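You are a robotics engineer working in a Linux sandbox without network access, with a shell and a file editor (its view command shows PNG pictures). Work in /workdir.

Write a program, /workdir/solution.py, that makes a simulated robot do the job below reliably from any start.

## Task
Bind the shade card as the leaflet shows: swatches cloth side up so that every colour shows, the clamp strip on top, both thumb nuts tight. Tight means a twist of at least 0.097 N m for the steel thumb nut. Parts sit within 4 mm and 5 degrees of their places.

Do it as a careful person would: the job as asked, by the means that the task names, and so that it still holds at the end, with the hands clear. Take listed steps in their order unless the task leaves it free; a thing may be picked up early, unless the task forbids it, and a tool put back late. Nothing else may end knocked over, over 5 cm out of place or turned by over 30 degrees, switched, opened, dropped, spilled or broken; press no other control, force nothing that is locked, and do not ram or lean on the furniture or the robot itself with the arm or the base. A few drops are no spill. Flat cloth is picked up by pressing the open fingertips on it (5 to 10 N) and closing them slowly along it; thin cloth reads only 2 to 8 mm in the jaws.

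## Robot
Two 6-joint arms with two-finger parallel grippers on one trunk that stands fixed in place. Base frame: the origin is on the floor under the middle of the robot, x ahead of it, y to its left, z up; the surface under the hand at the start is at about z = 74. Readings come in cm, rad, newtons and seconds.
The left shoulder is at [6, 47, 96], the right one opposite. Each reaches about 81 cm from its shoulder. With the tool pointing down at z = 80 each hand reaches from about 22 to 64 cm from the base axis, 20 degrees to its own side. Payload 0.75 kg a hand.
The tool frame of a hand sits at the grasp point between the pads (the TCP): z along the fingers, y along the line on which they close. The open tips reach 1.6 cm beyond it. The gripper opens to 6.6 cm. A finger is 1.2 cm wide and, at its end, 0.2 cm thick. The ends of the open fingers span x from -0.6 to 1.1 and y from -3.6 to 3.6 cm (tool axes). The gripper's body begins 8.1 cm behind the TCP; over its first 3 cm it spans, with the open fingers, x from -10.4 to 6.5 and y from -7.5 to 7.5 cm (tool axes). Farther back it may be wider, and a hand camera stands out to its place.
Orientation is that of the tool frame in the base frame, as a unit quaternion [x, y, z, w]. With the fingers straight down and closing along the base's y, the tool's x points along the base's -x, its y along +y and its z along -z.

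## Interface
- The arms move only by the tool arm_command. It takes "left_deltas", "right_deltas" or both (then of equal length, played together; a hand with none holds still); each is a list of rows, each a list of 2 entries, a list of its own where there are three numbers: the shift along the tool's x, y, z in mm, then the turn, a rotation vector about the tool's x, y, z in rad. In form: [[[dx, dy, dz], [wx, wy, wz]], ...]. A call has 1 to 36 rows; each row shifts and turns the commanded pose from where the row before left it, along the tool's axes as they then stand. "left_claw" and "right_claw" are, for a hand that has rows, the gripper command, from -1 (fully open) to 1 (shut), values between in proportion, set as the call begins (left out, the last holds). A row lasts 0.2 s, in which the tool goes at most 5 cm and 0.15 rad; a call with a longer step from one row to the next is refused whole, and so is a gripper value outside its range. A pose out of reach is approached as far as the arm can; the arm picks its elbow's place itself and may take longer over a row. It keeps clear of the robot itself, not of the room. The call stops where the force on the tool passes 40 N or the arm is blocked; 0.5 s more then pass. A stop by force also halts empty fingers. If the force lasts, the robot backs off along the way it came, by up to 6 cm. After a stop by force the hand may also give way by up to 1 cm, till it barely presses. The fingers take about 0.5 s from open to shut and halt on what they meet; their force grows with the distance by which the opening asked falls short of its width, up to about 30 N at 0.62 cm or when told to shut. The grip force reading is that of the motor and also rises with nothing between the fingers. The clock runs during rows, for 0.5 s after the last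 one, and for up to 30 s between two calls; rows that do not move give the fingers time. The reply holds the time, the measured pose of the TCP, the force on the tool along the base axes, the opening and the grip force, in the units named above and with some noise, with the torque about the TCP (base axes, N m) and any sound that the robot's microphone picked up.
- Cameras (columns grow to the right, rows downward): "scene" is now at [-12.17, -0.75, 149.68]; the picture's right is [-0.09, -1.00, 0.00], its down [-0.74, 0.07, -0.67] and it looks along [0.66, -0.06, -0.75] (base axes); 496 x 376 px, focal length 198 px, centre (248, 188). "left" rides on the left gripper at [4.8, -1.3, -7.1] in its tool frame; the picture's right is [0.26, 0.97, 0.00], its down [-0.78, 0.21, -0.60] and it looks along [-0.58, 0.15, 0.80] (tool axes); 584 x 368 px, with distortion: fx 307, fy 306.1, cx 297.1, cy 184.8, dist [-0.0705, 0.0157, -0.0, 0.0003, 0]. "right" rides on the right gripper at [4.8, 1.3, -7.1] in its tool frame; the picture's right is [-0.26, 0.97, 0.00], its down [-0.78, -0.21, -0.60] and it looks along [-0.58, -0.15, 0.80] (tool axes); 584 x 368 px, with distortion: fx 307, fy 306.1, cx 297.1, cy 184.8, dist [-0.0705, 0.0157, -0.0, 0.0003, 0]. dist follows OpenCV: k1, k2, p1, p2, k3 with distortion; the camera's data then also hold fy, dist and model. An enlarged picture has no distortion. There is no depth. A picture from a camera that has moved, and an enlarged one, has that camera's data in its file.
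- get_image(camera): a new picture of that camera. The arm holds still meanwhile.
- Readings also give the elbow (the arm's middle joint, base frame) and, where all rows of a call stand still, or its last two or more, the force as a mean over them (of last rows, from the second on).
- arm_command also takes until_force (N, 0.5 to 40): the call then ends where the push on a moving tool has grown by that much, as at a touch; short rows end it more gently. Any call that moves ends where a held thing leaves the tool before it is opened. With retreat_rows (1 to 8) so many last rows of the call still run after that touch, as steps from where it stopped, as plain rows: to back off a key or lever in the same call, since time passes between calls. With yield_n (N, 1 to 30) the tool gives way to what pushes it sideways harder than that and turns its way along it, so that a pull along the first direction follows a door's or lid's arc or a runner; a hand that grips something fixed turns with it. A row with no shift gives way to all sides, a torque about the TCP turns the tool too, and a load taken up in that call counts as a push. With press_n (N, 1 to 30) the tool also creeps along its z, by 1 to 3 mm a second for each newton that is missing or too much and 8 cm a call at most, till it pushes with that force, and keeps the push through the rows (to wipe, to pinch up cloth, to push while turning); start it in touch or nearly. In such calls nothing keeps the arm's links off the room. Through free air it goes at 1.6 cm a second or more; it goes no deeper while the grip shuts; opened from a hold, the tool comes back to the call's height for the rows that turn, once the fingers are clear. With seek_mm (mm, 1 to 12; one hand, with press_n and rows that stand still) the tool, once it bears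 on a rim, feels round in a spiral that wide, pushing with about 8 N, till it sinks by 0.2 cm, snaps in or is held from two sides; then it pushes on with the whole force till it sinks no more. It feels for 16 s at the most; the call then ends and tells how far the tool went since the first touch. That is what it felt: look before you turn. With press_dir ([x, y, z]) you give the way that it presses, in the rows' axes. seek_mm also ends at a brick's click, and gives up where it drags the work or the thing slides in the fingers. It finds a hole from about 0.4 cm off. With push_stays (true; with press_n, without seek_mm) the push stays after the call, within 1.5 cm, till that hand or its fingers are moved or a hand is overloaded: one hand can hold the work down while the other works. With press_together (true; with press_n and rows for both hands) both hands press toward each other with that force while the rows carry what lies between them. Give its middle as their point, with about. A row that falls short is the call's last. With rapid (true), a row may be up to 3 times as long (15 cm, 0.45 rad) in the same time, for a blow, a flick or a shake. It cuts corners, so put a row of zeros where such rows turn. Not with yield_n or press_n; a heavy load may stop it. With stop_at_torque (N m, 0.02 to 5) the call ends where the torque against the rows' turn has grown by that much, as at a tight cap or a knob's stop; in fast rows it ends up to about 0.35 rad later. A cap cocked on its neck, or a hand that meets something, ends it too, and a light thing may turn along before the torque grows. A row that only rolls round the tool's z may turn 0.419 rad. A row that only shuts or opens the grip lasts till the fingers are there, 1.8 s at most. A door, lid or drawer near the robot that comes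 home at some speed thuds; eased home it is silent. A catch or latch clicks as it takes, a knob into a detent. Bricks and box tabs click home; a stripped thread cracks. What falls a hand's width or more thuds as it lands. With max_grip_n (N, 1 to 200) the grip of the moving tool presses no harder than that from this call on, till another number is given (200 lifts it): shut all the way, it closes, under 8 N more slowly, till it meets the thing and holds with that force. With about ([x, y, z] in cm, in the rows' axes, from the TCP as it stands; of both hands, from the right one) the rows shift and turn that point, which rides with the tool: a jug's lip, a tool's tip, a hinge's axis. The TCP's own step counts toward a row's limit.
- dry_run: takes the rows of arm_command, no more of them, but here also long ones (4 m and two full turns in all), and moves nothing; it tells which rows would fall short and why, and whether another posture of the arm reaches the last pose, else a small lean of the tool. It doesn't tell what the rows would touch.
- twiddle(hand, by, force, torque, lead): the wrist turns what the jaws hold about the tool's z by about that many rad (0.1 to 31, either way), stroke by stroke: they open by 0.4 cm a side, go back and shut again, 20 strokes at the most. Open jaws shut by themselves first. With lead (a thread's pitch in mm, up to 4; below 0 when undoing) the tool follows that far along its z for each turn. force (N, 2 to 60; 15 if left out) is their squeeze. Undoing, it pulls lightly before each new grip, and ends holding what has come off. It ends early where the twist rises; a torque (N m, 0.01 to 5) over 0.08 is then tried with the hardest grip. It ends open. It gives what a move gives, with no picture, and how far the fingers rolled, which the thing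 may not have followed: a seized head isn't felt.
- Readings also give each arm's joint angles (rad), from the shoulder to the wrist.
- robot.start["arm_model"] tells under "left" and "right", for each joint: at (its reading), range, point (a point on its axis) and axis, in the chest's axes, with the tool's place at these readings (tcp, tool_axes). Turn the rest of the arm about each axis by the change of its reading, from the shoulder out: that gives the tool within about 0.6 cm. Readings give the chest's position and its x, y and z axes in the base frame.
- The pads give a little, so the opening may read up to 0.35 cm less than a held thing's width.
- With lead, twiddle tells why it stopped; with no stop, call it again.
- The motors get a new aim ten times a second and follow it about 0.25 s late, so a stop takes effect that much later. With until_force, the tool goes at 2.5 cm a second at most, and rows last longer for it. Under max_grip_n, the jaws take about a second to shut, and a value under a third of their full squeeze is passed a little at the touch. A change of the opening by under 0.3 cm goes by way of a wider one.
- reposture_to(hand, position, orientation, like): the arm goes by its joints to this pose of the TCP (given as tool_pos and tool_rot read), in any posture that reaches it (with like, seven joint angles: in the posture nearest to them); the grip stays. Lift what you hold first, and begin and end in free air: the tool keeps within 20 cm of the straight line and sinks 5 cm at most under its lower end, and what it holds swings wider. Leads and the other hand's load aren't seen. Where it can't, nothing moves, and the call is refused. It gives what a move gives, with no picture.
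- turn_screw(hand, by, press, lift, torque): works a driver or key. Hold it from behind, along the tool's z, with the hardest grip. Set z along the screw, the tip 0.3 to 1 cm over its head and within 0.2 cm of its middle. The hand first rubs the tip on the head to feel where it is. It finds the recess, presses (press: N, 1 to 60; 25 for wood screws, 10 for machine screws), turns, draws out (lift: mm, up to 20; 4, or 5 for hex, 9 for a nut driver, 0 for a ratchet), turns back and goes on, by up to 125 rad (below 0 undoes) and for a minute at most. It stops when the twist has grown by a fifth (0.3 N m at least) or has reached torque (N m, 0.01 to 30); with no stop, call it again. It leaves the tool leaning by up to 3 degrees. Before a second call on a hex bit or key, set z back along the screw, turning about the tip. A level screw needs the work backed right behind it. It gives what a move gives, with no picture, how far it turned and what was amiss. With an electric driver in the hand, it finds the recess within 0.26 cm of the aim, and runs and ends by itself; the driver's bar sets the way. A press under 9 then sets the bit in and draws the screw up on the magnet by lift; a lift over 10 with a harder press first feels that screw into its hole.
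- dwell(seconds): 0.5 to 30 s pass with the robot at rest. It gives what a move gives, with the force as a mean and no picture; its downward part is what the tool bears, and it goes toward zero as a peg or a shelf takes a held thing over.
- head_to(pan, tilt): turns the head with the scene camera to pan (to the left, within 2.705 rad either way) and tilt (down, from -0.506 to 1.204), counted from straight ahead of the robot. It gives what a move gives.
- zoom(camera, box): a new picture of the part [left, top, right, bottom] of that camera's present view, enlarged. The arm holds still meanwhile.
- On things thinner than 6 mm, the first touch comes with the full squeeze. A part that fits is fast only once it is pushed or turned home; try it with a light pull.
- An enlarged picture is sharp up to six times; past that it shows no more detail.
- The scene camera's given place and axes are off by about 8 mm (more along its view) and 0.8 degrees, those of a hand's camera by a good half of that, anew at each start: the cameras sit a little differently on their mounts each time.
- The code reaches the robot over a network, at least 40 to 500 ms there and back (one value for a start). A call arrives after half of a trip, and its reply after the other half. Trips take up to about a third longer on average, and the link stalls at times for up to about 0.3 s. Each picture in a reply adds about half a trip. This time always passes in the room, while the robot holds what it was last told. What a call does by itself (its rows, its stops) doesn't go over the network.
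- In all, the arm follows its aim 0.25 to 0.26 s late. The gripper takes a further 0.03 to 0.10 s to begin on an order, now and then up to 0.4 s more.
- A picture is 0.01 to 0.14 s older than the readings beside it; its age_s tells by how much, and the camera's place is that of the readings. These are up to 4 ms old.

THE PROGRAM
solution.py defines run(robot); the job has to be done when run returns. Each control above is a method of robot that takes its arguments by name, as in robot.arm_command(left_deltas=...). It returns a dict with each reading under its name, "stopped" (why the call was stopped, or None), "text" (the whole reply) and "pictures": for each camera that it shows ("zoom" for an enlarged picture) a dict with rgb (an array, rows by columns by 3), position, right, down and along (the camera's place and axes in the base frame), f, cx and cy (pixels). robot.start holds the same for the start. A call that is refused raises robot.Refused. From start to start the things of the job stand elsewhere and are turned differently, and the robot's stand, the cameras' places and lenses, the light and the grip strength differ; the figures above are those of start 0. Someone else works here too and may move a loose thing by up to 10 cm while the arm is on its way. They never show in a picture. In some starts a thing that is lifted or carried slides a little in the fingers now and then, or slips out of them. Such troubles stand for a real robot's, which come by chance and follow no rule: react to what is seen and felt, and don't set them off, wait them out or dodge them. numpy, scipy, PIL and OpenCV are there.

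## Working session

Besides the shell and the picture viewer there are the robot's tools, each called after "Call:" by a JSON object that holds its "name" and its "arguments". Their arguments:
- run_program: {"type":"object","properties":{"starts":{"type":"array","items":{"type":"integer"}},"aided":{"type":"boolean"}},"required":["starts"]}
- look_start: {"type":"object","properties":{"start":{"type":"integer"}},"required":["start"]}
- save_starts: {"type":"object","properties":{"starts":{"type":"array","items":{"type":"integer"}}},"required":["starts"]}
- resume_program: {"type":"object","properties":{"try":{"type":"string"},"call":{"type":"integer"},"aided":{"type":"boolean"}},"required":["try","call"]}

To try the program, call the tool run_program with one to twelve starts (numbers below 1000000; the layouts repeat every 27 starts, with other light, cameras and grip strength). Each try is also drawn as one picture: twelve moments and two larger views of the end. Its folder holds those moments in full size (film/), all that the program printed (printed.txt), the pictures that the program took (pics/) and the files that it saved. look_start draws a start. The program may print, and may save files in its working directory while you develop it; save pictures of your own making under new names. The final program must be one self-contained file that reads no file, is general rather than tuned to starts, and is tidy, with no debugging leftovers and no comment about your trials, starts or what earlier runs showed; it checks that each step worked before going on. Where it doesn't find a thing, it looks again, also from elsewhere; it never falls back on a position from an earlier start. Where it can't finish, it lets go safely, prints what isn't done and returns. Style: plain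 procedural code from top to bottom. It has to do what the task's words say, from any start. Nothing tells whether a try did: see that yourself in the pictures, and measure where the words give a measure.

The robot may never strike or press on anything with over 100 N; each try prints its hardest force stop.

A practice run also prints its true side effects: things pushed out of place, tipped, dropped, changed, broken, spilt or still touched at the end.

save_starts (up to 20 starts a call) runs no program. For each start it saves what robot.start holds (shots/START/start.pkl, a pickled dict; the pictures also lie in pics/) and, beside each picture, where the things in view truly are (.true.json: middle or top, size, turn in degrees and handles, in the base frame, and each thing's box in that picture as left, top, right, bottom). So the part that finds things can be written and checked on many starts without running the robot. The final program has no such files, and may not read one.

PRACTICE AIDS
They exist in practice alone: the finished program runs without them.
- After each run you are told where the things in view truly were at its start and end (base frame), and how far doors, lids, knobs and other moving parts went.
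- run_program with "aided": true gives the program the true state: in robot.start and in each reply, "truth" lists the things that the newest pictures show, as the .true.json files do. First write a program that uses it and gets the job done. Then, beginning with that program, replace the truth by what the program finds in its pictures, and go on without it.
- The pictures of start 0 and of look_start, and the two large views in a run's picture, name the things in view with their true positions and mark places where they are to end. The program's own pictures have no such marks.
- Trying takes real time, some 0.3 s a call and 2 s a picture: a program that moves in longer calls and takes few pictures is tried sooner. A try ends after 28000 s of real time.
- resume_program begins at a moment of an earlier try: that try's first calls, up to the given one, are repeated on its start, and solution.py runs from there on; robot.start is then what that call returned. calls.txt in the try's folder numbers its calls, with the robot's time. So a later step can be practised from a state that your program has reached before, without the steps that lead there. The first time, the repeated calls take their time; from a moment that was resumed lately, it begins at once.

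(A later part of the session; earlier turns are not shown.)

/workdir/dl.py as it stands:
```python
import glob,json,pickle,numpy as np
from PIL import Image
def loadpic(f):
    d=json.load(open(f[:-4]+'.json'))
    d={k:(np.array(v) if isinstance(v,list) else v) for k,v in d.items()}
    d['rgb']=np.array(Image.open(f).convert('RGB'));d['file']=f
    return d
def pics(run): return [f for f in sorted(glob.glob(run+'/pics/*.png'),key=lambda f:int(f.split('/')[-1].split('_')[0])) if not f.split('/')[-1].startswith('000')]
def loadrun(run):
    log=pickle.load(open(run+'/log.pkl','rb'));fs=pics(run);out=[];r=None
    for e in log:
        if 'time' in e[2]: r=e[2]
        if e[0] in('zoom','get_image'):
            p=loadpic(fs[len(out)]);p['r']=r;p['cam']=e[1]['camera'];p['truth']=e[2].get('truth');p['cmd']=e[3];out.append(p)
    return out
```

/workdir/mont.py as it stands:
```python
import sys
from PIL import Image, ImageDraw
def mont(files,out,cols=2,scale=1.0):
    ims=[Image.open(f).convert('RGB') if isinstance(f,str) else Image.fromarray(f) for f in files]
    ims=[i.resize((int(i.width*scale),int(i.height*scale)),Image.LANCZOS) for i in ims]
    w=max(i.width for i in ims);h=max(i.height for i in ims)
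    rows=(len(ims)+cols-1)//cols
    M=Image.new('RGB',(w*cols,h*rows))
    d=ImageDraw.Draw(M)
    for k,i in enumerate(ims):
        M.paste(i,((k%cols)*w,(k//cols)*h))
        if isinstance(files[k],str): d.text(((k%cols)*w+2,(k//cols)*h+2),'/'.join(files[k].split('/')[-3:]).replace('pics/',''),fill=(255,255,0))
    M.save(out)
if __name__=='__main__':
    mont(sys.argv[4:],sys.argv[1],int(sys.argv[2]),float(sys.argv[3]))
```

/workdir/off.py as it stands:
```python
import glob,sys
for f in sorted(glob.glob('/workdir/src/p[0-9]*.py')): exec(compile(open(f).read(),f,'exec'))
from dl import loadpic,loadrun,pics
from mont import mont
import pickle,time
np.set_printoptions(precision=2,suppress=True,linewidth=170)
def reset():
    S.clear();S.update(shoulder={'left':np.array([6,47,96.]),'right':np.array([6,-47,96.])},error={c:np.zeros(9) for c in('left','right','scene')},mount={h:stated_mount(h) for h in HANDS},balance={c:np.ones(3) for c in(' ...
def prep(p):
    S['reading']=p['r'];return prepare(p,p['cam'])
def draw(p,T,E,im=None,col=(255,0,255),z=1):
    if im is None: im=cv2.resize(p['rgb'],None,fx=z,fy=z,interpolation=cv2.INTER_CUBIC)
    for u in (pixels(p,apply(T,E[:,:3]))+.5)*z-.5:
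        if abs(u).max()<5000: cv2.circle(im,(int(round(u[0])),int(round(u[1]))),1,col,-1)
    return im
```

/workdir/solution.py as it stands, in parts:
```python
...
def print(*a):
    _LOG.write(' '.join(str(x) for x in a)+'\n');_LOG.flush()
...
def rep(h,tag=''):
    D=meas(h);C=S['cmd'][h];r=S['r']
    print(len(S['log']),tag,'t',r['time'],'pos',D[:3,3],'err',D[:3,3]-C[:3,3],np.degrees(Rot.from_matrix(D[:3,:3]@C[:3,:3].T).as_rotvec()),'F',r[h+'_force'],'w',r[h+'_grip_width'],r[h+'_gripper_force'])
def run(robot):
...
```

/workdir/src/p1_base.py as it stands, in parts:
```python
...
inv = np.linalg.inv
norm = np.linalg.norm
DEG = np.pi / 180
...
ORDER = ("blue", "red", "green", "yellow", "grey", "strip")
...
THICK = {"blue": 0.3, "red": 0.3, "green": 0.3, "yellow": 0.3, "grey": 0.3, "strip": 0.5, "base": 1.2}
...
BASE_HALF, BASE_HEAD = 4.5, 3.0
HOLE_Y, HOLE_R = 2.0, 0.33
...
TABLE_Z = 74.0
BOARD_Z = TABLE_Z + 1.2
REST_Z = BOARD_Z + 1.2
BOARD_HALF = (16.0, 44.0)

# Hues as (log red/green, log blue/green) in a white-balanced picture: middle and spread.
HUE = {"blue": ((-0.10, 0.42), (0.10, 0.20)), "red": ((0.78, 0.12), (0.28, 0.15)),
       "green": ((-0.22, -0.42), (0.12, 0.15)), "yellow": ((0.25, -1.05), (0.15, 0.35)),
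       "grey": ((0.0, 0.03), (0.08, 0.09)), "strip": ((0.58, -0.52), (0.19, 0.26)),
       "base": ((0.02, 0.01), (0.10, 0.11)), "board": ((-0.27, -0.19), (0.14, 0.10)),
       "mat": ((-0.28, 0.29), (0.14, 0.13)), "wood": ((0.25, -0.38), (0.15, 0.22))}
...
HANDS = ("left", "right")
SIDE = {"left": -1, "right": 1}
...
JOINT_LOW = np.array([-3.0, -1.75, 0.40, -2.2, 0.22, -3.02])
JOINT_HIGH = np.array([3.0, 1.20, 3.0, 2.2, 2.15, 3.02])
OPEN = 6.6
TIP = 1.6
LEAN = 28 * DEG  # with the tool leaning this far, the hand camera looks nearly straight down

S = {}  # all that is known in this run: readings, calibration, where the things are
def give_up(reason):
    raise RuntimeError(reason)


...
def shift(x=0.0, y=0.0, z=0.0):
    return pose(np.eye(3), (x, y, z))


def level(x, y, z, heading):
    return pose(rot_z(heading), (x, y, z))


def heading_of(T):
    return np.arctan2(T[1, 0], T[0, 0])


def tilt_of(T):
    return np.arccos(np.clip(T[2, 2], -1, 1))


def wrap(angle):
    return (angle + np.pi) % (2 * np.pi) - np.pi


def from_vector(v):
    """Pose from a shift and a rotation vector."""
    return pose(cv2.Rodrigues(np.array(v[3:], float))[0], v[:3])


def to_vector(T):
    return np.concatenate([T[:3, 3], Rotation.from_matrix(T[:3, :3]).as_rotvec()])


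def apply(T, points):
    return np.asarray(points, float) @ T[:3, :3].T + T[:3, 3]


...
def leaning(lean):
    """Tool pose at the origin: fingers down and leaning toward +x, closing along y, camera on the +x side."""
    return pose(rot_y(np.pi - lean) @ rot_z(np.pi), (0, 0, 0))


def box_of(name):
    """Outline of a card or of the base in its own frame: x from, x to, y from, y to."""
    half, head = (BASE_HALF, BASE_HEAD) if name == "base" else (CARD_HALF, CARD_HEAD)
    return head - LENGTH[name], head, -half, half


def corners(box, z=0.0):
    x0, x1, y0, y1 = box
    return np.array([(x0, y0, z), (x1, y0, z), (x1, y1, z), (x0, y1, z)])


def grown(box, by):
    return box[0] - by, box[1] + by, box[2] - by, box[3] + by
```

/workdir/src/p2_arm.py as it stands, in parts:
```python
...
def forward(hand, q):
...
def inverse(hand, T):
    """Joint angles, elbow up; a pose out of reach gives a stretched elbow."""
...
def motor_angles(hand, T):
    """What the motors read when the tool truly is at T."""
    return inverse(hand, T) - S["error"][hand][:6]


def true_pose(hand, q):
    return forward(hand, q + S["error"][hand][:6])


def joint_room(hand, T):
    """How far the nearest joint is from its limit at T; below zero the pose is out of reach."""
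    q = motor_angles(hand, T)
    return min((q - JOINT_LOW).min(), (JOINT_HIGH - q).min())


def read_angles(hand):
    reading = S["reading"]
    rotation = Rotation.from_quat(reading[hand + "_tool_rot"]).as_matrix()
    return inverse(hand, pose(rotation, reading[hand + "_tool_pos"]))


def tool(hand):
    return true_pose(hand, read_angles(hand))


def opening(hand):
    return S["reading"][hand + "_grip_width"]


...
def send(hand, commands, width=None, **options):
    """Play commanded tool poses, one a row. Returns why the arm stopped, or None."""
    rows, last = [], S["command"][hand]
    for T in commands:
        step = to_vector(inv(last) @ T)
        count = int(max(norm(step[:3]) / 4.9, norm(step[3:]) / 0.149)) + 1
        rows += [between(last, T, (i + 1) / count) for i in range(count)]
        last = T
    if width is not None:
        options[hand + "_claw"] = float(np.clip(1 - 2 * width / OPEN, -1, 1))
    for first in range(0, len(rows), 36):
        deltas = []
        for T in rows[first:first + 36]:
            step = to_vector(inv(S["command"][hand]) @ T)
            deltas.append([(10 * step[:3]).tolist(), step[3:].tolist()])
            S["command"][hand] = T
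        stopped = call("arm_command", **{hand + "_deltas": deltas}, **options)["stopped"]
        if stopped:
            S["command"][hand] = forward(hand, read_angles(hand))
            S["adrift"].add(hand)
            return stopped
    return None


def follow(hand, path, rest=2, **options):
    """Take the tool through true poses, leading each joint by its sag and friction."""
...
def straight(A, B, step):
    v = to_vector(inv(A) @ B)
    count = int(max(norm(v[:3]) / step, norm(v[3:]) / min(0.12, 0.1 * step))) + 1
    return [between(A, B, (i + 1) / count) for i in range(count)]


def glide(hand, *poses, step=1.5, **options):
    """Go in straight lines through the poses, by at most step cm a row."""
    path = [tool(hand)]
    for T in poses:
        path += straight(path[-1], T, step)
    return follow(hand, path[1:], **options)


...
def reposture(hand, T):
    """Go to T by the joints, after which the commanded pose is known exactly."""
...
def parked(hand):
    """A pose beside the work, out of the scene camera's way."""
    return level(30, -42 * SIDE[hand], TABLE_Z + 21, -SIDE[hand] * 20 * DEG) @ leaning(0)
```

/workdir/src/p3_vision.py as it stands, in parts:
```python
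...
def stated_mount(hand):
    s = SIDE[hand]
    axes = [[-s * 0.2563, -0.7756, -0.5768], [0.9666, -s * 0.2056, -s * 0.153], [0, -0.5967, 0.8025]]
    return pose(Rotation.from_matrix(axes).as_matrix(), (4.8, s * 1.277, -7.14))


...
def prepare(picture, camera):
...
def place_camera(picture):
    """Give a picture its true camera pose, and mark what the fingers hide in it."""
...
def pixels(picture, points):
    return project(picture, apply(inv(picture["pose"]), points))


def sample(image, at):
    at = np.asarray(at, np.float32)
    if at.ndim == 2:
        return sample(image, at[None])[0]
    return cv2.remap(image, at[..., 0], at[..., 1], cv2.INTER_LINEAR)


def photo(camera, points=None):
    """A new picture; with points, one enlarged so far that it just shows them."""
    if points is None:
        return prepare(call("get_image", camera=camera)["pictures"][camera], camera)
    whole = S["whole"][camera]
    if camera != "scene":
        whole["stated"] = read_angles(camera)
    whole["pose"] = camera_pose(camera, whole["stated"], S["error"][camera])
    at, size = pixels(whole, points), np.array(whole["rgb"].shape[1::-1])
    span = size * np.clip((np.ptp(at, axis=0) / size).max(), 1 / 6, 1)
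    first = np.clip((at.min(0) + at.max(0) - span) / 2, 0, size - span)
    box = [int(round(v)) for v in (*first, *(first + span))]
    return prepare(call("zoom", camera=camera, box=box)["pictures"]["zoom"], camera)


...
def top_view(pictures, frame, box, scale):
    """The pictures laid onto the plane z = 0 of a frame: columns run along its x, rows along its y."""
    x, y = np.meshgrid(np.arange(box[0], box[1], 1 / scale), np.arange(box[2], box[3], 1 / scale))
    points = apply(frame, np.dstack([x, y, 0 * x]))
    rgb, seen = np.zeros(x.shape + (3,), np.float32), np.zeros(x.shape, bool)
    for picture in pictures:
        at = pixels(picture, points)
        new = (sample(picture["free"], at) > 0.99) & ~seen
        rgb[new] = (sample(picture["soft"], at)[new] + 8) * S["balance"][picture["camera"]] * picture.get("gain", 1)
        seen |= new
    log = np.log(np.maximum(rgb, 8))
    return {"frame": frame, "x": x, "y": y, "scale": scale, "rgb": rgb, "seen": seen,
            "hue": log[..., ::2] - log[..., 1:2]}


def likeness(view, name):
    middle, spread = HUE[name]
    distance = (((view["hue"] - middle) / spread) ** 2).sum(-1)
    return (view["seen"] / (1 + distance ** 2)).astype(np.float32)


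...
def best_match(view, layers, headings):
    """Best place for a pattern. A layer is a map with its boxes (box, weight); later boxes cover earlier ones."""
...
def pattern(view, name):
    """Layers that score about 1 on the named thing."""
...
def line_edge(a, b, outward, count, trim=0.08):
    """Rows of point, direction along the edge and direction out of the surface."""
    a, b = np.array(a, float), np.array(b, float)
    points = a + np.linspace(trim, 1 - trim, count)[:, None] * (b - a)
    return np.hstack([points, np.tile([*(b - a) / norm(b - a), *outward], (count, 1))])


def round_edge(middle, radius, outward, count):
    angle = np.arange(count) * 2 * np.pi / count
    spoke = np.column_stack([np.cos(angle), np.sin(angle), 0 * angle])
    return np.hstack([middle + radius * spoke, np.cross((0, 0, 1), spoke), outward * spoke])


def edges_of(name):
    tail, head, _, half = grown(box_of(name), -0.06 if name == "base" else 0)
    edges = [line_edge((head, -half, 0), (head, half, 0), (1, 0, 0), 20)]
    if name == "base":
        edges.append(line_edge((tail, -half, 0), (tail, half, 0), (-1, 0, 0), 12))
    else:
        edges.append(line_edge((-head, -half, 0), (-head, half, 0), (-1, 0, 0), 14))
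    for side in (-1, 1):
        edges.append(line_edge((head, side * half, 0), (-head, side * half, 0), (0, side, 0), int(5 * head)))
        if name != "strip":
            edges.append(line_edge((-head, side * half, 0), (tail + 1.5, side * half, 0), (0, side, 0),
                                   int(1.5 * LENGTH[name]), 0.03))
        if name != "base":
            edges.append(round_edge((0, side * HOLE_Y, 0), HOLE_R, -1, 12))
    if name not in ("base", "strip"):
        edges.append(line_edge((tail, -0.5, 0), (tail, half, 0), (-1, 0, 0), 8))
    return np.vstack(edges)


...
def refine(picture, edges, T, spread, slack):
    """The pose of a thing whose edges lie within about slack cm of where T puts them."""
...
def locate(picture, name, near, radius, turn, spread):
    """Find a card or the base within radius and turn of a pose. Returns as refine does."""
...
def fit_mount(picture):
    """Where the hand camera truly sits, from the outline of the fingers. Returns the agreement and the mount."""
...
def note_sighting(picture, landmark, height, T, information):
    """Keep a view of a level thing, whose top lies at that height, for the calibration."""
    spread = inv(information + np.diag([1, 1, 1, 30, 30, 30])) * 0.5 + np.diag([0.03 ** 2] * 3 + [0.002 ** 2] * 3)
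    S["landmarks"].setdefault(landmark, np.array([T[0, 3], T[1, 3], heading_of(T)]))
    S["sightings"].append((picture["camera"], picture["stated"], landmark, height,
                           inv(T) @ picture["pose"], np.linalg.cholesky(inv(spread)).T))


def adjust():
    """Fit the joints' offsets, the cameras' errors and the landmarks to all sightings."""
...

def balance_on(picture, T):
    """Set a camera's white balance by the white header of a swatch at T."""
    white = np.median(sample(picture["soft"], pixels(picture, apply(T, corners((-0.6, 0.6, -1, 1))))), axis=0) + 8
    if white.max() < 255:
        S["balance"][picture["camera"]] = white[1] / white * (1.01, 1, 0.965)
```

```bash
cd /workdir
python - <<'E'
import re
p='/workdir/src/p1_base.py';s=open(p).read()
s=s.replace('''"blue": ((-0.10, 0.42), (0.10, 0.20))''','''"blue": ((-0.14, 0.36), (0.13, 0.18))''').replace('''"strip": ((0.58, -0.52), (0.19, 0.26))''','''"strip": ((0.52, -0.50), (0.19, 0.24))''')
s=s.replace('BOARD_HALF = (16.0, 44.0)','BOARD_BOX = (-16.0, 16.0, -44.0, 44.0)')
s=s.replace('TIP = 1.6\n','TIP = 1.6\nSAFE_Z = TABLE_Z + 13\n')
s+='''

def inside(T, box, points):
    """Which points lie over a box that is given in the frame T."""
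    x, y, _ = np.moveaxis(apply(inv(T), points), -1, 0)
    return (x > box[0]) & (x < box[1]) & (y > box[2]) & (y < box[3])

'''
open(p,'w').write(s)
p='/workdir/src/p2_arm.py';s=open(p).read()
s=s.replace('return inverse(hand, T) - S["error"][hand][:6]','return wrap(inverse(hand, T) - S["error"][hand][:6])')
s=s.replace('''def joint_room(hand, T):
    """How far the nearest joint is from its limit at T; below zero the pose is out of reach."""
    q = motor_angles(hand, T)
    return min((q - JOINT_LOW).min(), (JOINT_HIGH - q).min())
''','''def joint_room(hand, path):
    """For each pose of a path, how near a joint has come to its limit so far; below zero is out of reach."""
    q = np.array([motor_angles(hand, T) for T in path])
    room = np.minimum(q - JOINT_LOW, JOINT_HIGH - q).min(1)
    room[1:][abs(np.diff(q, axis=0)).max(1) > 2] = -1
    return np.minimum.accumulate(room)
''')
s=s.replace('''        if stopped:
            S["command"][hand] = forward(hand, read_angles(hand))
            S["adrift"].add(hand)
            return stopped
''','''        if stopped:
            S["command"][hand] = forward(hand, read_angles(hand))
            S["adrift"].add(hand)
            return stopped
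''')
s+='''
def raised(T):
    return shift(z=max(SAFE_Z - T[2, 3], 0)) @ T


def travel(hand, T, **options):
    """Go straight up, across by the joints, and straight down to T."""
    if hand in S["adrift"]:
        glide(hand, raised(tool(hand)), rest=0)
        reposture(hand, raised(tool(hand)))
    path = straight(tool(hand), raised(tool(hand)), 2.5)
    first, last = motor_angles(hand, path[-1]), motor_angles(hand, raised(T))
    count = int((abs(last - first) / (0.06, 0.06, 0.08, 0.11, 0.11, 0.12)).max()) + 1
    path += [raised(true_pose(hand, q)) for q in np.linspace(first, last, count + 1)[1:]]
    return follow(hand, path + straight(raised(T), T, 2), **options)


def park(hand):
    if norm(tool(hand)[:3, 3] - parked(hand)[:3, 3]) > 6:
        travel(hand, parked(hand), rest=0)


def backed_off(T, distance):
    """The tool pose T, drawn back along the hand camera's line of sight."""
    return T @ shift(0.47 * distance, 0, -0.88 * distance)

'''
open(p,'w').write(s)
p='/workdir/src/p3_vision.py';s=open(p).read()
s=s[:s.index('def balance_on')]
s=s.replace(''' * picture.get("gain", 1)''','')
s=s.replace('''        if name != "base":
            edges.append(round_edge((0, side * HOLE_Y, 0), HOLE_R, -1, 12))
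''','')
s=s.replace('''def edges_of(name):
''','''def edges_of(name):
    if name == "board":
        a, b, c, d = corners(BOARD_BOX)
        return np.vstack([line_edge(p, q, p + q, 30) for p, q in ((a, b), (b, c), (c, d), (d, a))])
''')
s+='''def balance(pictures):
    """Set a camera's white balance by the board, which fills most of the middle of the table."""
    view = top_view(pictures, shift(z=BOARD_Z), (40, 68, -38, 42), 2)
    red, blue = HUE["board"][0] - np.percentile(view["hue"][view["seen"]], 42, axis=0)
    S["balance"][pictures[0]["camera"]] *= np.exp(np.clip([red, 0, blue], -0.15, 0.15))

'''
open(p,'w').write(s)
E
cat > src/p4_survey.py <<'E'
# ---------------------------------------------------------------- looking over the table

def begin(robot):
    S.update(robot=robot, reading=robot.start, adrift=set(), stack=[], landmarks={}, sightings=[], things={},
             command={}, trim={}, whole={}, shoulder={}, mount={hand: stated_mount(hand) for hand in HANDS},
             error={camera: np.zeros(9) for camera in HANDS + ("scene",)},
             balance={camera: np.ones(3) for camera in HANDS + ("scene",)})
    for hand in HANDS:
        S["shoulder"][hand] = np.add(robot.start["chest position"], robot.start["arm_model"][hand]["point"][1])
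        S["whole"][hand] = prepare(robot.start["pictures"][hand], hand)
        reposture(hand, parked(hand))
    call("head_to", pan=0.0, tilt=0.9)
    S["whole"]["scene"] = photo("scene")


def overview():
    """With both hands aside, two enlarged pictures that cover the table between them."""
    for hand in HANDS:
        park(hand)
    return [photo("scene", np.array([(22, -4 * s, TABLE_Z), (74, -4 * s, REST_Z), (37, 52 * s, BOARD_Z)]))
            for s in (1, -1)]


def share_shown(picture, name, T):
    return sample(picture["free"], pixels(picture, apply(T, edges_of(name)[:, :3]))).mean()


def find_board():
    picture = S["whole"]["scene"]
    view = top_view([picture], shift(z=BOARD_Z), (18, 84, -64, 66), 1.5)
    layers = [(likeness(view, "board"), [(grown(BOARD_BOX, 3), -1), (BOARD_BOX, 1), (grown(BOARD_BOX, -3), 0)])]
    score, T = best_match(view, layers, np.arange(-15, 15.1, 1.5) * DEG)
    if score < 0.2:
        give_up("the swatch board is not in sight")
    S["things"]["board"] = refine(picture, edges_of("board"), T, [2, 2, 0.3, 0.005, 0.005, 0.1], 2)[0]


def find_roughly(tiles, name):
    view = top_view(tiles, shift(z=REST_Z), (16, 78, -52, 56), 2.5)
    return best_match(view, pattern(view, name), np.arange(24 if name in ("base", "strip") else 48) * 7.5 * DEG)


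def find_card(tiles, name):
    """Find a loose card anywhere on the table. Returns the picture that shows it, its pose and information."""
    score, T = find_roughly(tiles, name)
    if name == "strip" and T[0, 0] < 0:
        T = T @ level(0, 0, 0, np.pi)
    picture = max(tiles, key=lambda tile: share_shown(tile, name, T))
    T, agreement, information = refine(picture, edges_of(name), T @ shift(z=THICK[name]),
                                       [1, 1, 0.4, 0.03, 0.03, 0.2], 0.7)
    return (picture, T, information) if score > 0.25 and agreement > 0.6 else None


def lettering(picture, T):
    """How plainly the picture shows white lettering at the tail end of a base at T."""
    tail = box_of("base")[0]
    band = top_view([picture], T, (tail + 0.4, tail + 3.5, -2.6, 2.6), 8)["rgb"].min(-1)
    return np.median(band[:, :12].max(1)) / max(np.median(band[:, 14:]), 1)


def calibrate(hand):
    """Look at the nearest cards in several postures, to learn the camera's mount and the joints' offsets."""
    names = sorted(S["landmarks"], key=lambda name: norm(S["landmarks"][name][:2] - S["shoulder"][hand][:2]))[:3]
    outward = np.mean([S["landmarks"][name][:2] for name in names], axis=0) - S["shoulder"][hand][:2]
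    middle = S["shoulder"][hand][:2] + outward * (1 - 4 / norm(outward))
    outward, s = np.arctan2(outward[1], outward[0]), SIDE[hand]
    pictures = []
    for spin, lean, distance in ((-30, 28, 14), (-90, 18, 13), (180, 0, 13), (180, 18, 22), (90, 18, 13)):
        T = level(*middle, REST_Z, outward) @ leaning(lean * DEG) @ level(0, 0, 0, -s * spin * DEG)
        travel(hand, backed_off(T, distance), width=OPEN)
        pictures.append(photo(hand))
    park(hand)
    fits = sorted((fit_mount(picture) for picture in pictures), key=lambda fit: -fit[0])[:3]
    if fits[0][0] < 0.6:
        give_up(f"the {hand} camera does not show the fingers")
    S["mount"][hand] = fits[0][1] @ from_vector(np.median([to_vector(inv(fits[0][1]) @ M) for _, M in fits], axis=0))
    balance([place_camera(pictures[0])])
    for picture in pictures:
        place_camera(picture)
        for name in names:
            x, y, heading = S["landmarks"][name]
            near = level(x, y, REST_Z + THICK[name], heading)
            if share_shown(picture, name, near) > 0.6:
                T, agreement, information = locate(picture, name, near, 4, 12 * DEG, [1, 1, 1, 0.1, 0.1, 0.2])
                log("cal", hand, name, agreement, to_vector(inv(near) @ T))  #D
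                if agreement > 0.7:
                    note_sighting(picture, name, near[2, 3], T, information)
        adjust()
    if sum(sighting[0] == hand for sighting in S["sightings"]) < 4:
        give_up(f"the {hand} camera does not show the swatches")


def survey():
    tiles = overview()
    balance(tiles)
    for name in ORDER:
        found = find_card(tiles, name)
        if found:
            note_sighting(found[0], name, REST_Z + THICK[name], *found[1:])
    adjust()
    for hand in HANDS:
        calibrate(hand)
    for name, (x, y, heading) in S["landmarks"].items():
        S["things"][name] = level(x, y, REST_Z + THICK[name], heading)
    place_camera(S["whole"]["scene"])
    find_board()
    for name in S["things"]:  #D
        check(name, S["things"][name])  #D
    log(S["error"]["left"] / DEG, S["error"]["right"] / DEG, S["error"]["scene"][:3], S["balance"])  #D

E
cat > dev.py <<'E'

# ---- development only
import pickle, time, os, traceback
np.set_printoptions(precision=2, suppress=True, linewidth=200)
_LOG = open('log.txt', 'w'); _D = {'n': 0, 'truth': {}, 'calls': [], 'nuts': []}
def _f(x):
    if isinstance(x, (float, np.floating)): return f'{x:.2f}'
    if isinstance(x, np.ndarray) and x.shape == (4, 4): return f'{x[:3,3]} h{heading_of(x)/DEG:.1f} t{tilt_of(x)/DEG:.1f}'
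    if isinstance(x, np.ndarray) and x.shape == (6,): return str(x * [1, 1, 1, 57.3, 57.3, 57.3])
    return str(x)
def log(*a):
    _LOG.write(f"[{_D['n']} {S['reading']['time']:.0f}s] " + ' '.join(_f(x) for x in a) + '\n'); _LOG.flush()
def _state(): return {k: v for k, v in S.items() if k != 'robot'}
def mark(tag):
    pickle.dump((_state(), _D['truth'], _D['nuts']), open(f'state_{tag}.pkl', 'wb')); log('MARK', tag)
def restore(robot, f):
    st, _D['truth'], _D['nuts'] = pickle.load(open(f, 'rb')); S.update(st); S['robot'] = robot
_call = call
def call(control, **a):
    _D['n'] += 1
    r = _call(control, **a)
    if r.get('stopped'): log('STOP', control, r['stopped'])
    if control == 'twiddle' or 'seek_mm' in a or 'sound' in r.get('text', ''): log('TEXT', [l for l in r['text'].split('\n') if not l.startswith(('left_', 'right_', 'chest', 'head', 'time'))])
    nuts = []
    for t in r.get('truth') or []:
        n = t['name'].split()
        _D['truth'][n[0] if n[-1] == 'swatch' else n[-1]] = t
        if n[-1] == 'nut': nuts.append(t)
    if nuts: _D['nuts'] = nuts
    e = {k: v for k, v in r.items() if k != 'pictures'}
    if control in ('zoom', 'get_image'): e['S'] = pickle.dumps({k: S.get(k) for k in ('error', 'mount', 'balance', 'things', 'stack', 'reading', 'held')})
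    _D['calls'].append((control, a, e, {k: v.copy() for k, v in S['command'].items()}))
    return r
def truth(name):
    t = _D['truth'][name]; h = (t['yaw'] + 90) * DEG
    if name == 'board': return level(*t['centre'][:2], BOARD_Z, h)
    b = box_of(name)
    return level(*t['centre'][:2], t['foot_top_z'][0] + THICK[name], h) @ shift(-(b[0] + b[1]) / 2)
def check(name, T):
    log(name, T, *(('err', to_vector(inv(truth(name)) @ T)) if name in _D['truth'] else ()))
def rep(hand, tag=''):
    r = S['reading']; log(tag, tool(hand)[:3, 3], 'cmd-', (S['command'][hand][:3, 3] - r[hand + '_tool_pos']), 'F', r[hand + '_force'], 'w', r[hand + '_grip_width'], r[hand + '_gripper_force'])
_run = globals().get('run')
def run(robot):
    t = time.time()
    try: (globals().get('main') or _run)(robot)
    except Exception: log(traceback.format_exc())
    finally:
        pickle.dump(_D['calls'], open('log.pkl', 'wb')); log('real', time.time() - t, 'cpu', time.process_time())
E
cat > build.py <<'E'
import glob,sys,re
s='\n'.join(open(f).read().rstrip('\n')+'\n\n' for f in sorted(glob.glob('/workdir/src/p[0-9]*.py'))).rstrip('\n')+'\n'
if sys.argv[1:]==['final']: s=''.join(l for l in s.splitlines(True) if not l.rstrip().endswith('#D'))
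else: s+=open('/workdir/dev.py').read()+''.join('\n'+open(f).read() for f in sys.argv[1:])
compile(s,'solution.py','exec');open('/workdir/solution.py','w').write(s)
E
cat > f1.py <<'E'
def main(robot):
    begin(robot); survey(); tiles=overview(); nuts=list(_D['nuts']); mark('cal')
    h='right'
    for t in nuts:
        p=np.array(t['centre']);o=p-S['shoulder'][h];o=np.arctan2(o[1],o[0])
        for spin,lean,d in((20,33,9),(20,33,4),(180,8,5)):
            T=backed_off(level(*p,o)@leaning(lean*DEG)@level(0,0,0,spin*DEG)@shift(-.3,0,-1.1),d)
            if joint_room(h,[T])[0]<0: continue
            travel(h,T);photo(h,corners((-2.5,2.5,-2.5,2.5))+p);log('nut',t)
E
python build.py f1.py && python - <<'E'
import sys;sys.path.insert(0,'/workdir')
from off import *
reset()
for hand,c in(('left',(57.7,27.5)),('right',(59.3,-22))):
    outward=np.array(c)-S['shoulder'][hand][:2];middle = S["shoulder"][hand][:2] + outward * (1 - 4 / norm(outward));outward, s = np.arctan2(outward[1], outward[0]), SIDE[hand]
    print(motor_angles(hand,parked(hand)))
    for spin, lean, distance in ((-30, 28, 14), (-90, 18, 13), (180, 0, 13), (180, 18, 22), (90, 18, 13)):
        T = backed_off(level(*middle, REST_Z, outward) @ leaning(lean * DEG) @ level(0, 0, 0, -s * spin * DEG),distance)
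        print(hand,T[:3,3],motor_angles(hand,T),joint_room(hand,[T]))
E
```

```text
[ 0.21 -0.3   2.26  0.    1.18 -2.59]
left [54.41 32.26 89.95] [ 0.28  0.33  1.77  0.07  0.56 -2.75] [0.27]
left [52.81 35.88 87.28] [ 0.21  0.37  1.75  0.07  0.72 -1.76] [0.5]
left [48.24 31.07 87.84] [0.36 0.44 1.58 0.   1.13 0.  ] [0.76]
left [39.16 34.49 91.62] [ 0.36 -0.07  2.2   0.    0.7   0.  ] [0.48]
left [48.49 24.44 87.28] [ 0.51  0.37  1.75 -0.07  0.72  1.76] [0.5]
[ 0.21 -0.3   2.26  0.    1.18 -2.59]
right [ 56.39 -27.    89.95] [ 0.37  0.43  1.6   0.06  0.63 -2.73] [0.29]
right [ 55.07 -30.73  87.28] [ 0.3   0.47  1.58  0.06  0.78 -1.74] [0.56]
right [ 50.15 -26.29  87.84] [0.44 0.55 1.39 0.   1.21 0.  ] [0.65]
right [ 41.36 -30.42  91.62] [ 0.44  0.03  2.07  0.    0.73 -0.  ] [0.51]
right [ 49.88 -19.67  87.28] [ 0.57  0.47  1.58 -0.06  0.78  1.74] [0.56]
```

Call:
{"name": "run_program", "arguments": {"starts": [2,17,21,6], "aided": true}}

```text
start 2: the program ran to its end; ended at 88 s after 38 calls; force stops 0; side effects: none; picture: runs/010_start2/film.png
truly, at the start (base frame, cm): shade card base middle [57.4, 0.8, 77.3], turned -83.0 degrees; blue swatch middle [55.0, -22.0, 76.6], turned -90.0 degrees; red swatch middle [55.0, 17.5, 76.6], turned -90.0 degrees; green swatch middle [53.0, 37.5, 76.6], turned -90.0 degrees; yellow swatch middle [52.0, -11.5, 76.6], turned -90.0 degrees; grey swatch middle [51.0, 27.5, 76.6], turned -90.0 degrees; clamp strip middle [59.0, -33.0, 76.6], turned -90.0 degrees; steel thumb nut middle [37.5, -35.7, 74.7], turned 88.0 degrees; steel thumb nut middle [67.8, -17.4, 75.9], turned -56.0 degrees; swatch board middle [55.0, 3.0, 75.2], turned -90.0 degrees; pink face towel middle [44.4, -52.6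, 76.3], its own corners [[52.6, -52.9, 75.7], [50.3, -60.6, 74.7], [46.8, -62.8, 75.8], [36.8, -45.2, 81.9]], 38% lying open
truly, at the end (base frame, cm): shade card base middle [57.4, 0.8, 77.3], turned -83.0 degrees; blue swatch middle [55.0, -22.0, 76.6], turned -90.0 degrees; red swatch middle [55.0, 17.5, 76.6], turned -90.0 degrees; green swatch middle [53.0, 37.5, 76.6], turned -90.0 degrees; yellow swatch middle [52.0, -11.5, 76.6], turned -90.0 degrees; grey swatch middle [51.0, 27.5, 76.6], turned -90.0 degrees; clamp strip middle [59.0, -33.0, 76.6], turned -90.0 degrees; steel thumb nut middle [67.8, -17.4, 75.9], turned -56.0 degrees; shade card leaflet middle [82.9, 0.8, 87.3], turned -88.0 degrees; swatch board middle [55.0, 3.0, 75.2], turned -90.0 degrees; red sock middle [80.4, -40.9, 74.7], its own corners (two of the hem, then the upper outer ends) [[85.8, -22.7, 75.5], [71.5, -40.8, 74.8], [80.8, -61.0, 74.8], [88.0, -57.2, 75.1]], the middle of its top edge [81.5, -38.7, 74.6], 100% lying open; green face towel middle [63.2, -54.0, 76.9], its own corners [[57.7, -46.2, 75.7], [62.2, -53.4, 74.7], [71.9, -62.7, 79.5], [63.5, -44.5, 76.9]], 29% lying open; towel basket middle [54.5, -53.6, 77.0], turned -90.0 degrees; pink face towel middle [44.4, -52.6, 76.3], its own corners [[52.6, -52.9, 75.7], [50.3, -60.6, 74.7], [46.8, -62.8, 75.8], [36.8, -45.2, 81.9]], 38% lying open

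start 17: the program ran to its end; ended at 95 s after 40 calls; force stops 0; side effects: none; picture: runs/010_start17/film.png
truly, at the start (base frame, cm): shade card base middle [44.7, 2.5, 77.3], turned 96.0 degrees; blue swatch middle [51.5, -21.2, 76.6], turned -91.0 degrees; red swatch middle [52.0, 18.3, 76.6], turned -91.0 degrees; green swatch middle [50.3, 38.3, 76.6], turned -91.0 degrees; yellow swatch middle [48.7, -10.6, 76.6], turned -91.0 degrees; grey swatch middle [48.2, 28.4, 76.6], turned -91.0 degrees; clamp strip middle [55.4, -32.2, 76.6], turned -91.0 degrees; steel thumb nut middle [49.1, -38.1, 75.9], turned -29.0 degrees; steel thumb nut middle [57.8, -10.1, 75.9], turned 20.0 degrees; pink face towel middle [44.4, -52.6, 76.3], its own corners [[52.6, -52.9, 75.7], [50.3, -60.5, 74.7], [46.9, -62.7, 75.8], [36.8, -45.1, 81.9]], 38% lying open; swatch board middle [51.9, 3.8, 75.2], turned -91.0 degrees; towel basket middle [54.5, -53.6, 77.0], turned -90.0 degrees
truly, at the end (base frame, cm): shade card base middle [44.7, 2.5, 77.3], turned 96.0 degrees; blue swatch middle [51.5, -21.2, 76.6], turned -91.0 degrees; red swatch middle [52.0, 18.3, 76.6], turned -91.0 degrees; green swatch middle [50.3, 38.3, 76.6], turned -91.0 degrees; yellow swatch middle [48.7, -10.6, 76.6], turned -91.0 degrees; grey swatch middle [48.2, 28.4, 76.6], turned -91.0 degrees; clamp strip middle [55.4, -32.2, 76.6], turned -91.0 degrees; steel thumb nut middle [57.8, -10.1, 75.9], turned 20.0 degrees; swatch board middle [51.9, 3.8, 75.2], turned -91.0 degrees; shade card leaflet middle [82.4, 10.4, 87.3], turned -89.0 degrees; red sock middle [80.4, -40.9, 74.7], its own corners (two of the hem, then the upper outer ends) [[85.8, -22.6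, 75.5], [71.5, -40.7, 74.8], [80.8, -61.0, 74.8], [88.0, -57.2, 75.1]], the middle of its top edge [81.5, -38.7, 74.6], 100% lying open; red sock middle [80.4, -40.9, 74.2], its own corners (two of the hem, then the upper outer ends) [[85.9, -22.5, 74.5], [71.5, -40.7, 74.2], [80.8, -61.1, 74.2], [88.1, -57.3, 74.2]], the middle of its top edge [81.6, -38.7, 74.2], 100% lying open; towel basket middle [54.5, -53.6, 77.0], turned -90.0 degrees; pink face towel middle [44.4, -52.6, 76.3], its own corners [[52.6, -52.9, 75.7], [50.3, -60.5, 74.7], [46.9, -62.7, 75.8], [36.8, -45.1, 81.9]], 38% lying open; green face towel middle [63.2, -53.9, 76.9], its own corners [[57.7, -46.1, 75.7], [62.2, -53.4, 74.7], [71.9, -62.7, 79.5], [63.5, -44.5, 76.9]], 29% lying open

start 21: the program ran to its end; ended at 83 s after 36 calls; force stops 0; side effects: none; picture: runs/010_start21/film.png
truly, at the start (base frame, cm): shade card base middle [55.0, 3.0, 77.3], turned -90.0 degrees; blue swatch middle [55.0, -22.0, 76.6], turned -90.0 degrees; red swatch middle [55.0, 17.5, 76.6], turned -90.0 degrees; green swatch middle [53.0, 37.5, 76.6], turned -90.0 degrees; yellow swatch middle [52.0, -11.5, 76.6], turned -90.0 degrees; grey swatch middle [51.0, 27.5, 76.6], turned -90.0 degrees; clamp strip middle [59.0, -33.0, 76.6], turned -90.0 degrees; steel thumb nut middle [50.2, -34.0, 75.9], turned -101.0 degrees; steel thumb nut middle [36.7, -32.1, 74.7], turned -66.0 degrees; swatch board middle [55.0, 3.0, 75.2], turned -90.0 degrees; pink face towel middle [44.4, -52.6, 76.3], its own corners [[52.6, -52.9, 75.7], [50.3, -60.6, 74.7], [46.8, -62.8, 75.8], [36.8, -45.2, 81.9]], 38% lying open
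truly, at the end (base frame, cm): shade card base middle [55.0, 3.0, 77.3], turned -90.0 degrees; blue swatch middle [55.0, -22.0, 76.6], turned -90.0 degrees; red swatch middle [55.0, 17.5, 76.6], turned -90.0 degrees; green swatch middle [53.0, 37.5, 76.6], turned -90.0 degrees; yellow swatch middle [52.0, -11.5, 76.6], turned -90.0 degrees; grey swatch middle [51.0, 27.5, 76.6], turned -90.0 degrees; clamp strip middle [59.0, -33.0, 76.6], turned -90.0 degrees; steel thumb nut middle [50.2, -34.0, 75.9], turned -101.0 degrees; steel thumb nut middle [36.7, -32.1, 74.7], turned -66.0 degrees; pink face towel middle [44.4, -52.6, 76.3], its own corners [[52.6, -52.9, 75.7], [50.3, -60.6, 74.7], [46.8, -62.8, 75.8], [36.8, -45.2, 81.9]], 38% lying open; towel basket middle [54.5, -53.6, 77.0], turned -90.0 degrees; green face towel middle [63.2, -54.0, 76.9], its own corners [[57.7, -46.2, 75.7], [62.2, -53.4, 74.7], [71.9, -62.7, 79.5], [63.5, -44.5, 76.9]], 29% lying open; swatch board middle [55.0, 3.0, 75.2], turned -90.0 degrees

start 6: the program ran to its end; ended at 92 s after 40 calls; force stops 0; side effects: none; picture: runs/010_start6/film.png
truly, at the start (base frame, cm): shade card base middle [32.4, 12.5, 77.0], turned 10.0 degrees; blue swatch middle [52.0, -17.6, 76.6], turned -87.0 degrees; red swatch middle [50.2, 21.9, 76.6], turned -87.0 degrees; green swatch middle [47.4, 41.8, 76.6], turned -87.0 degrees; yellow swatch middle [48.5, -7.2, 76.6], turned -87.0 degrees; grey swatch middle [45.8, 31.7, 76.6], turned -87.0 degrees; clamp strip middle [56.5, -28.4, 76.6], turned -87.0 degrees; steel thumb nut middle [59.1, -37.2, 74.7], turned 6.0 degrees; steel thumb nut middle [65.6, -13.5, 75.9], turned 125.0 degrees; swatch board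 middle [50.9, 7.4, 75.2], turned -87.0 degrees
truly, at the end (base frame, cm): shade card base middle [32.4, 12.5, 77.0], turned 10.0 degrees; blue swatch middle [52.0, -17.6, 76.6], turned -87.0 degrees; red swatch middle [50.2, 21.9, 76.6], turned -87.0 degrees; green swatch middle [47.4, 41.8, 76.6], turned -87.0 degrees; yellow swatch middle [48.5, -7.2, 76.6], turned -87.0 degrees; grey swatch middle [45.8, 31.7, 76.6], turned -87.0 degrees; clamp strip middle [56.5, -28.4, 76.6], turned -87.0 degrees; steel thumb nut middle [65.6, -13.5, 75.9], turned 125.0 degrees; shade card leaflet middle [82.7, 4.2, 87.3], turned -89.0 degrees; swatch board middle [50.9, 7.4, 75.2], turned -87.0 degrees; red sock middle [80.4, -40.9, 74.7], its own corners (two of the hem, then the upper outer ends) [[85.8, -22.7, 75.5], [71.5, -40.7, 74.8], [80.8, -61.0, 74.8], [88.0, -57.2, 75.1]], the middle of its top edge [81.5, -38.7, 74.6], 100% lying open; towel basket middle [54.5, -53.6, 77.0], turned -90.0 degrees; pink face towel middle [44.4, -52.6, 76.3], its own corners [[52.6, -52.9, 75.7], [50.3, -60.5, 74.7], [46.8, -62.8, 75.8], [36.8, -45.2, 81.9]], 38% lying open
```

```bash
cd /workdir; cut -c1-260 runs/010_start2/log.txt | grep -v '] nut'; for s in 17 21 6; do grep -v '] cal\|] nut' runs/010_start$s/log.txt | cut -c1-200; done
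```

```text
[18 39s] cal left grey 1.00 [ 1.89 -1.4   0.71 -3.33 -2.37  0.96]
[18 39s] cal left green 1.00 [ 1.7  -1.46  0.45 -0.92 -1.29  1.18]
[18 39s] cal left red 0.91 [ 2.07 -1.36  1.11 -1.31 -2.15  1.19]
[18 39s] cal left grey 1.00 [-0.09  0.02  0.06 -2.59 -0.09 -0.33]
[18 39s] cal left green 1.00 [-0.04 -0.11 -0.06 -1.1   0.48 -0.3 ]
[18 39s] cal left red 0.96 [-0.06 -0.19 -0.03 -0.39 -0.09 -0.2 ]
[18 39s] cal left grey 1.00 [-0.08  0.2   0.24  0.49  0.07  0.24]
[18 39s] cal left green 1.00 [-0.02  0.15  0.22  1.01 -0.01  0.28]
[18 39s] cal left grey 1.00 [-0.46  0.21  0.13 -0.36 -0.4  -0.07]
[18 39s] cal left green 1.00 [-0.28  0.09 -0.01  0.39 -0.56  0.18]
[18 39s] cal left grey 1.00 [ 0.02 -0.1   0.04  0.91  0.77  0.62]
[18 39s] cal left green 0.99 [ 0.02 -0.01  0.02  0.98  0.45  0.25]
[30 70s] cal right strip 1.00 [ 0.1   0.12 -0.28  3.05  1.06 -6.21]
[30 70s] cal right blue 1.00 [ 1.25 -0.45  0.94  6.71 -0.12 -5.84]
[30 70s] cal right yellow 0.99 [ 0.1   0.   -0.05  0.02  0.7  -0.14]
[30 70s] cal right blue 0.93 [ 0.17 -0.12 -0.17  2.15  0.64  0.11]
[30 70s] cal right strip 1.00 [ 0.14 -0.27  0.28 -0.83  0.55 -0.5 ]
[30 70s] cal right blue 0.95 [ 0.22 -0.33  0.17 -0.3  -0.28 -0.09]
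[30 70s] cal right strip 1.00 [ 0.04  0.08  0.06 -0.07  0.32 -0.14]
[30 70s] cal right blue 0.97 [-0.36 -0.06  0.4   0.79  0.76  0.55]
[30 70s] cal right strip 0.98 [-0.02  0.12  0.14  0.14  0.42  0.27]
[30 70s] cal right blue 0.89 [ 0.09  0.02  0.02  0.71  0.19 -0.03]
[30 70s] blue [ 62.33 -21.91  76.7 ] h0.6 t0.0 err [-0.77  0.09  0.    0.    0.    0.6 ]
[30 70s] red [60.74 17.55 76.7 ] h0.4 t0.0 err [-0.96  0.05  0.    0.    0.    0.37]
[30 70s] green [57.3  37.47 76.7 ] h-0.0 t0.0 err [-1.   -0.03  0.    0.    0.   -0.01]
[30 70s] yellow [ 55.05 -11.43  76.7 ] h0.3 t0.0 err [-0.85  0.07  0.    0.    0.    0.3 ]
[30 70s] grey [52.54 27.56 76.7 ] h0.0 t0.0 err [-0.96  0.06  0.    0.    0.    0.01]
[30 70s] strip [ 58.35 -32.87  76.9 ] h0.5 t0.0 err [-0.65  0.13  0.    0.    0.    0.52]
[30 70s] board [54.38  3.08 75.  ] h0.4 t0.1 err [-0.62  0.08 -0.2  -0.08  0.06  0.42]
[30 70s] [ 0.58  0.12 -0.01 -0.96  2.18 -0.28  0.17 -0.09  0.  ] [ 1.81  0.56 -0.59 -4.75  2.21 -2.69 -0.12  0.06 -0.  ] [ 0.77 -0.31  0.42] {'left': array([0.97, 1.  , 0.96]), 'right': array([0.93, 1.  , 0.94]), 'scene': array([0.97, 1.  , 0.97])}
[32 70s] MARK cal
[38 88s] real 96.53 cpu 4.04
[30 70s] blue [ 59.95 -21.59  76.7 ] h-1.0 t0.0 err [ 0.36 -0.24  0.    0.    0.    0.04]
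[30 70s] red [59.15 18.36 76.7 ] h-0.8 t0.0 err [0.44 0.18 0.   0.   0.   0.19]
[30 70s] green [56.07 38.33 76.7 ] h-0.9 t0.0 err [0.47 0.13 0.   0.   0.   0.09]
[30 70s] yellow [ 52.97 -10.84  76.7 ] h-1.3 t0.0 err [ 0.38 -0.16  0.    0.    0.   -0.34]
[30 70s] grey [51.12 28.47 76.7 ] h-0.9 t0.0 err [0.42 0.12 0.   0.   0.   0.07]
[30 70s] strip [ 55.68 -32.43  76.9 ] h-1.0 t0.0 err [ 0.29 -0.22  0.    0.    0.   -0.01]
[30 70s] board [51.89  3.7  75.41] h-0.9 t0.2 err [-0.01 -0.1   0.21 -0.04  0.17  0.09]
[30 70s] [-0.57 -0.11  0.35  1.42 -2.22  0.27  0.02 -0.05 -0.  ] [-0.67  0.31 -0.63  1.49  0.23 -4.31 -0.08 -0.15 -0.  ] [-0.2  -0.65  1.38] {'left': array([0.97, 1.  , 0.96]), 'right': array([0.93, 1
[32 70s] MARK cal
[40 95s] real 105.19 cpu 4.17
[30 70s] blue [ 63.44 -22.22  76.7 ] h0.3 t0.0 err [ 0.34 -0.22  0.    0.    0.    0.29]
[30 70s] red [61.89 17.06 76.7 ] h0.5 t0.0 err [ 0.19 -0.44  0.    0.    0.    0.48]
[30 70s] green [58.53 36.91 76.7 ] h-0.2 t0.0 err [ 0.23 -0.59  0.    0.    0.   -0.16]
[30 70s] yellow [ 56.27 -11.79  76.7 ] h0.0 t0.0 err [ 0.37 -0.29  0.    0.    0.    0.  ]
[30 70s] grey [53.75 27.   76.7 ] h-0.1 t0.0 err [ 0.25 -0.5   0.    0.    0.   -0.06]
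[30 70s] strip [ 59.4  -33.13  76.9 ] h0.2 t0.0 err [ 0.4  -0.13  0.    0.    0.    0.22]
[30 70s] board [55.86  2.71 74.7 ] h0.5 t0.1 err [ 0.86 -0.29 -0.5  -0.12  0.01  0.52]
[30 70s] [ 0.43  0.39 -0.63  0.19 -0.77  0.33  0.24 -0.22 -0.  ] [ 0.94  0.35 -0.49 -2.88 -0.64 -1.39  0.01  0.06 -0.  ] [ 0.52 -0.74  0.32] {'left': array([1.  , 1.  , 0.95]), 'right': array([0.94, 1
[32 70s] MARK cal
[36 83s] real 94.61 cpu 3.99
[30 69s] blue [ 59.65 -17.4   76.7 ] h2.7 t0.0 err [-0.45 -0.2   0.    0.    0.   -0.26]
[30 69s] red [56.61 21.88 76.7 ] h2.5 t0.0 err [-0.3  -0.35  0.    0.    0.   -0.48]
[30 69s] green [52.47 41.7  76.7 ] h2.0 t0.0 err [-0.24 -0.36  0.    0.    0.   -0.97]
[30 69s] yellow [52.01 -7.23 76.7 ] h2.4 t0.0 err [-0.4  -0.21  0.    0.    0.   -0.62]
[30 69s] grey [48.1  31.61 76.7 ] h2.1 t0.0 err [-0.21 -0.21  0.    0.    0.   -0.91]
[30 69s] strip [ 56.05 -28.49  76.9 ] h2.6 t0.0 err [-0.46 -0.06  0.    0.    0.   -0.41]
[30 69s] board [50.28  7.13 75.08] h2.5 t0.0 err [-0.63 -0.24 -0.12 -0.03  0.01 -0.53]
[30 69s] [ 1.57  0.43 -0.5  -2.83  0.39  2.6   0.19 -0.22 -0.  ] [ 1.69  0.5  -0.37 -4.9   1.3   2.05 -0.03  0.1   0.  ] [ 0.63 -0.9   0.36] {'left': array([0.98, 1.  , 0.97]), 'right': array([0.92, 1
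[32 69s] MARK cal
[40 91s] real 103.59 cpu 3.88
```

```bash
cd /workdir && python - <<'E'
from off import *
fs=[]
for s in (2,6,17,21):
    fs+=[f for f in pics(f'runs/010_start{s}') if int(f.split('/')[-1][:3])>32]
print(len(fs));mont(fs,'m.png',4,0.66)
E
cat runs/010_start2/calls.txt | sed -n '30,34p' | cut -c1-150
```

```text
28
30 70.2 s arm_command
31 71.6 s zoom
32 71.8 s zoom
33 78.5 s arm_command
34 78.6 s zoom
```

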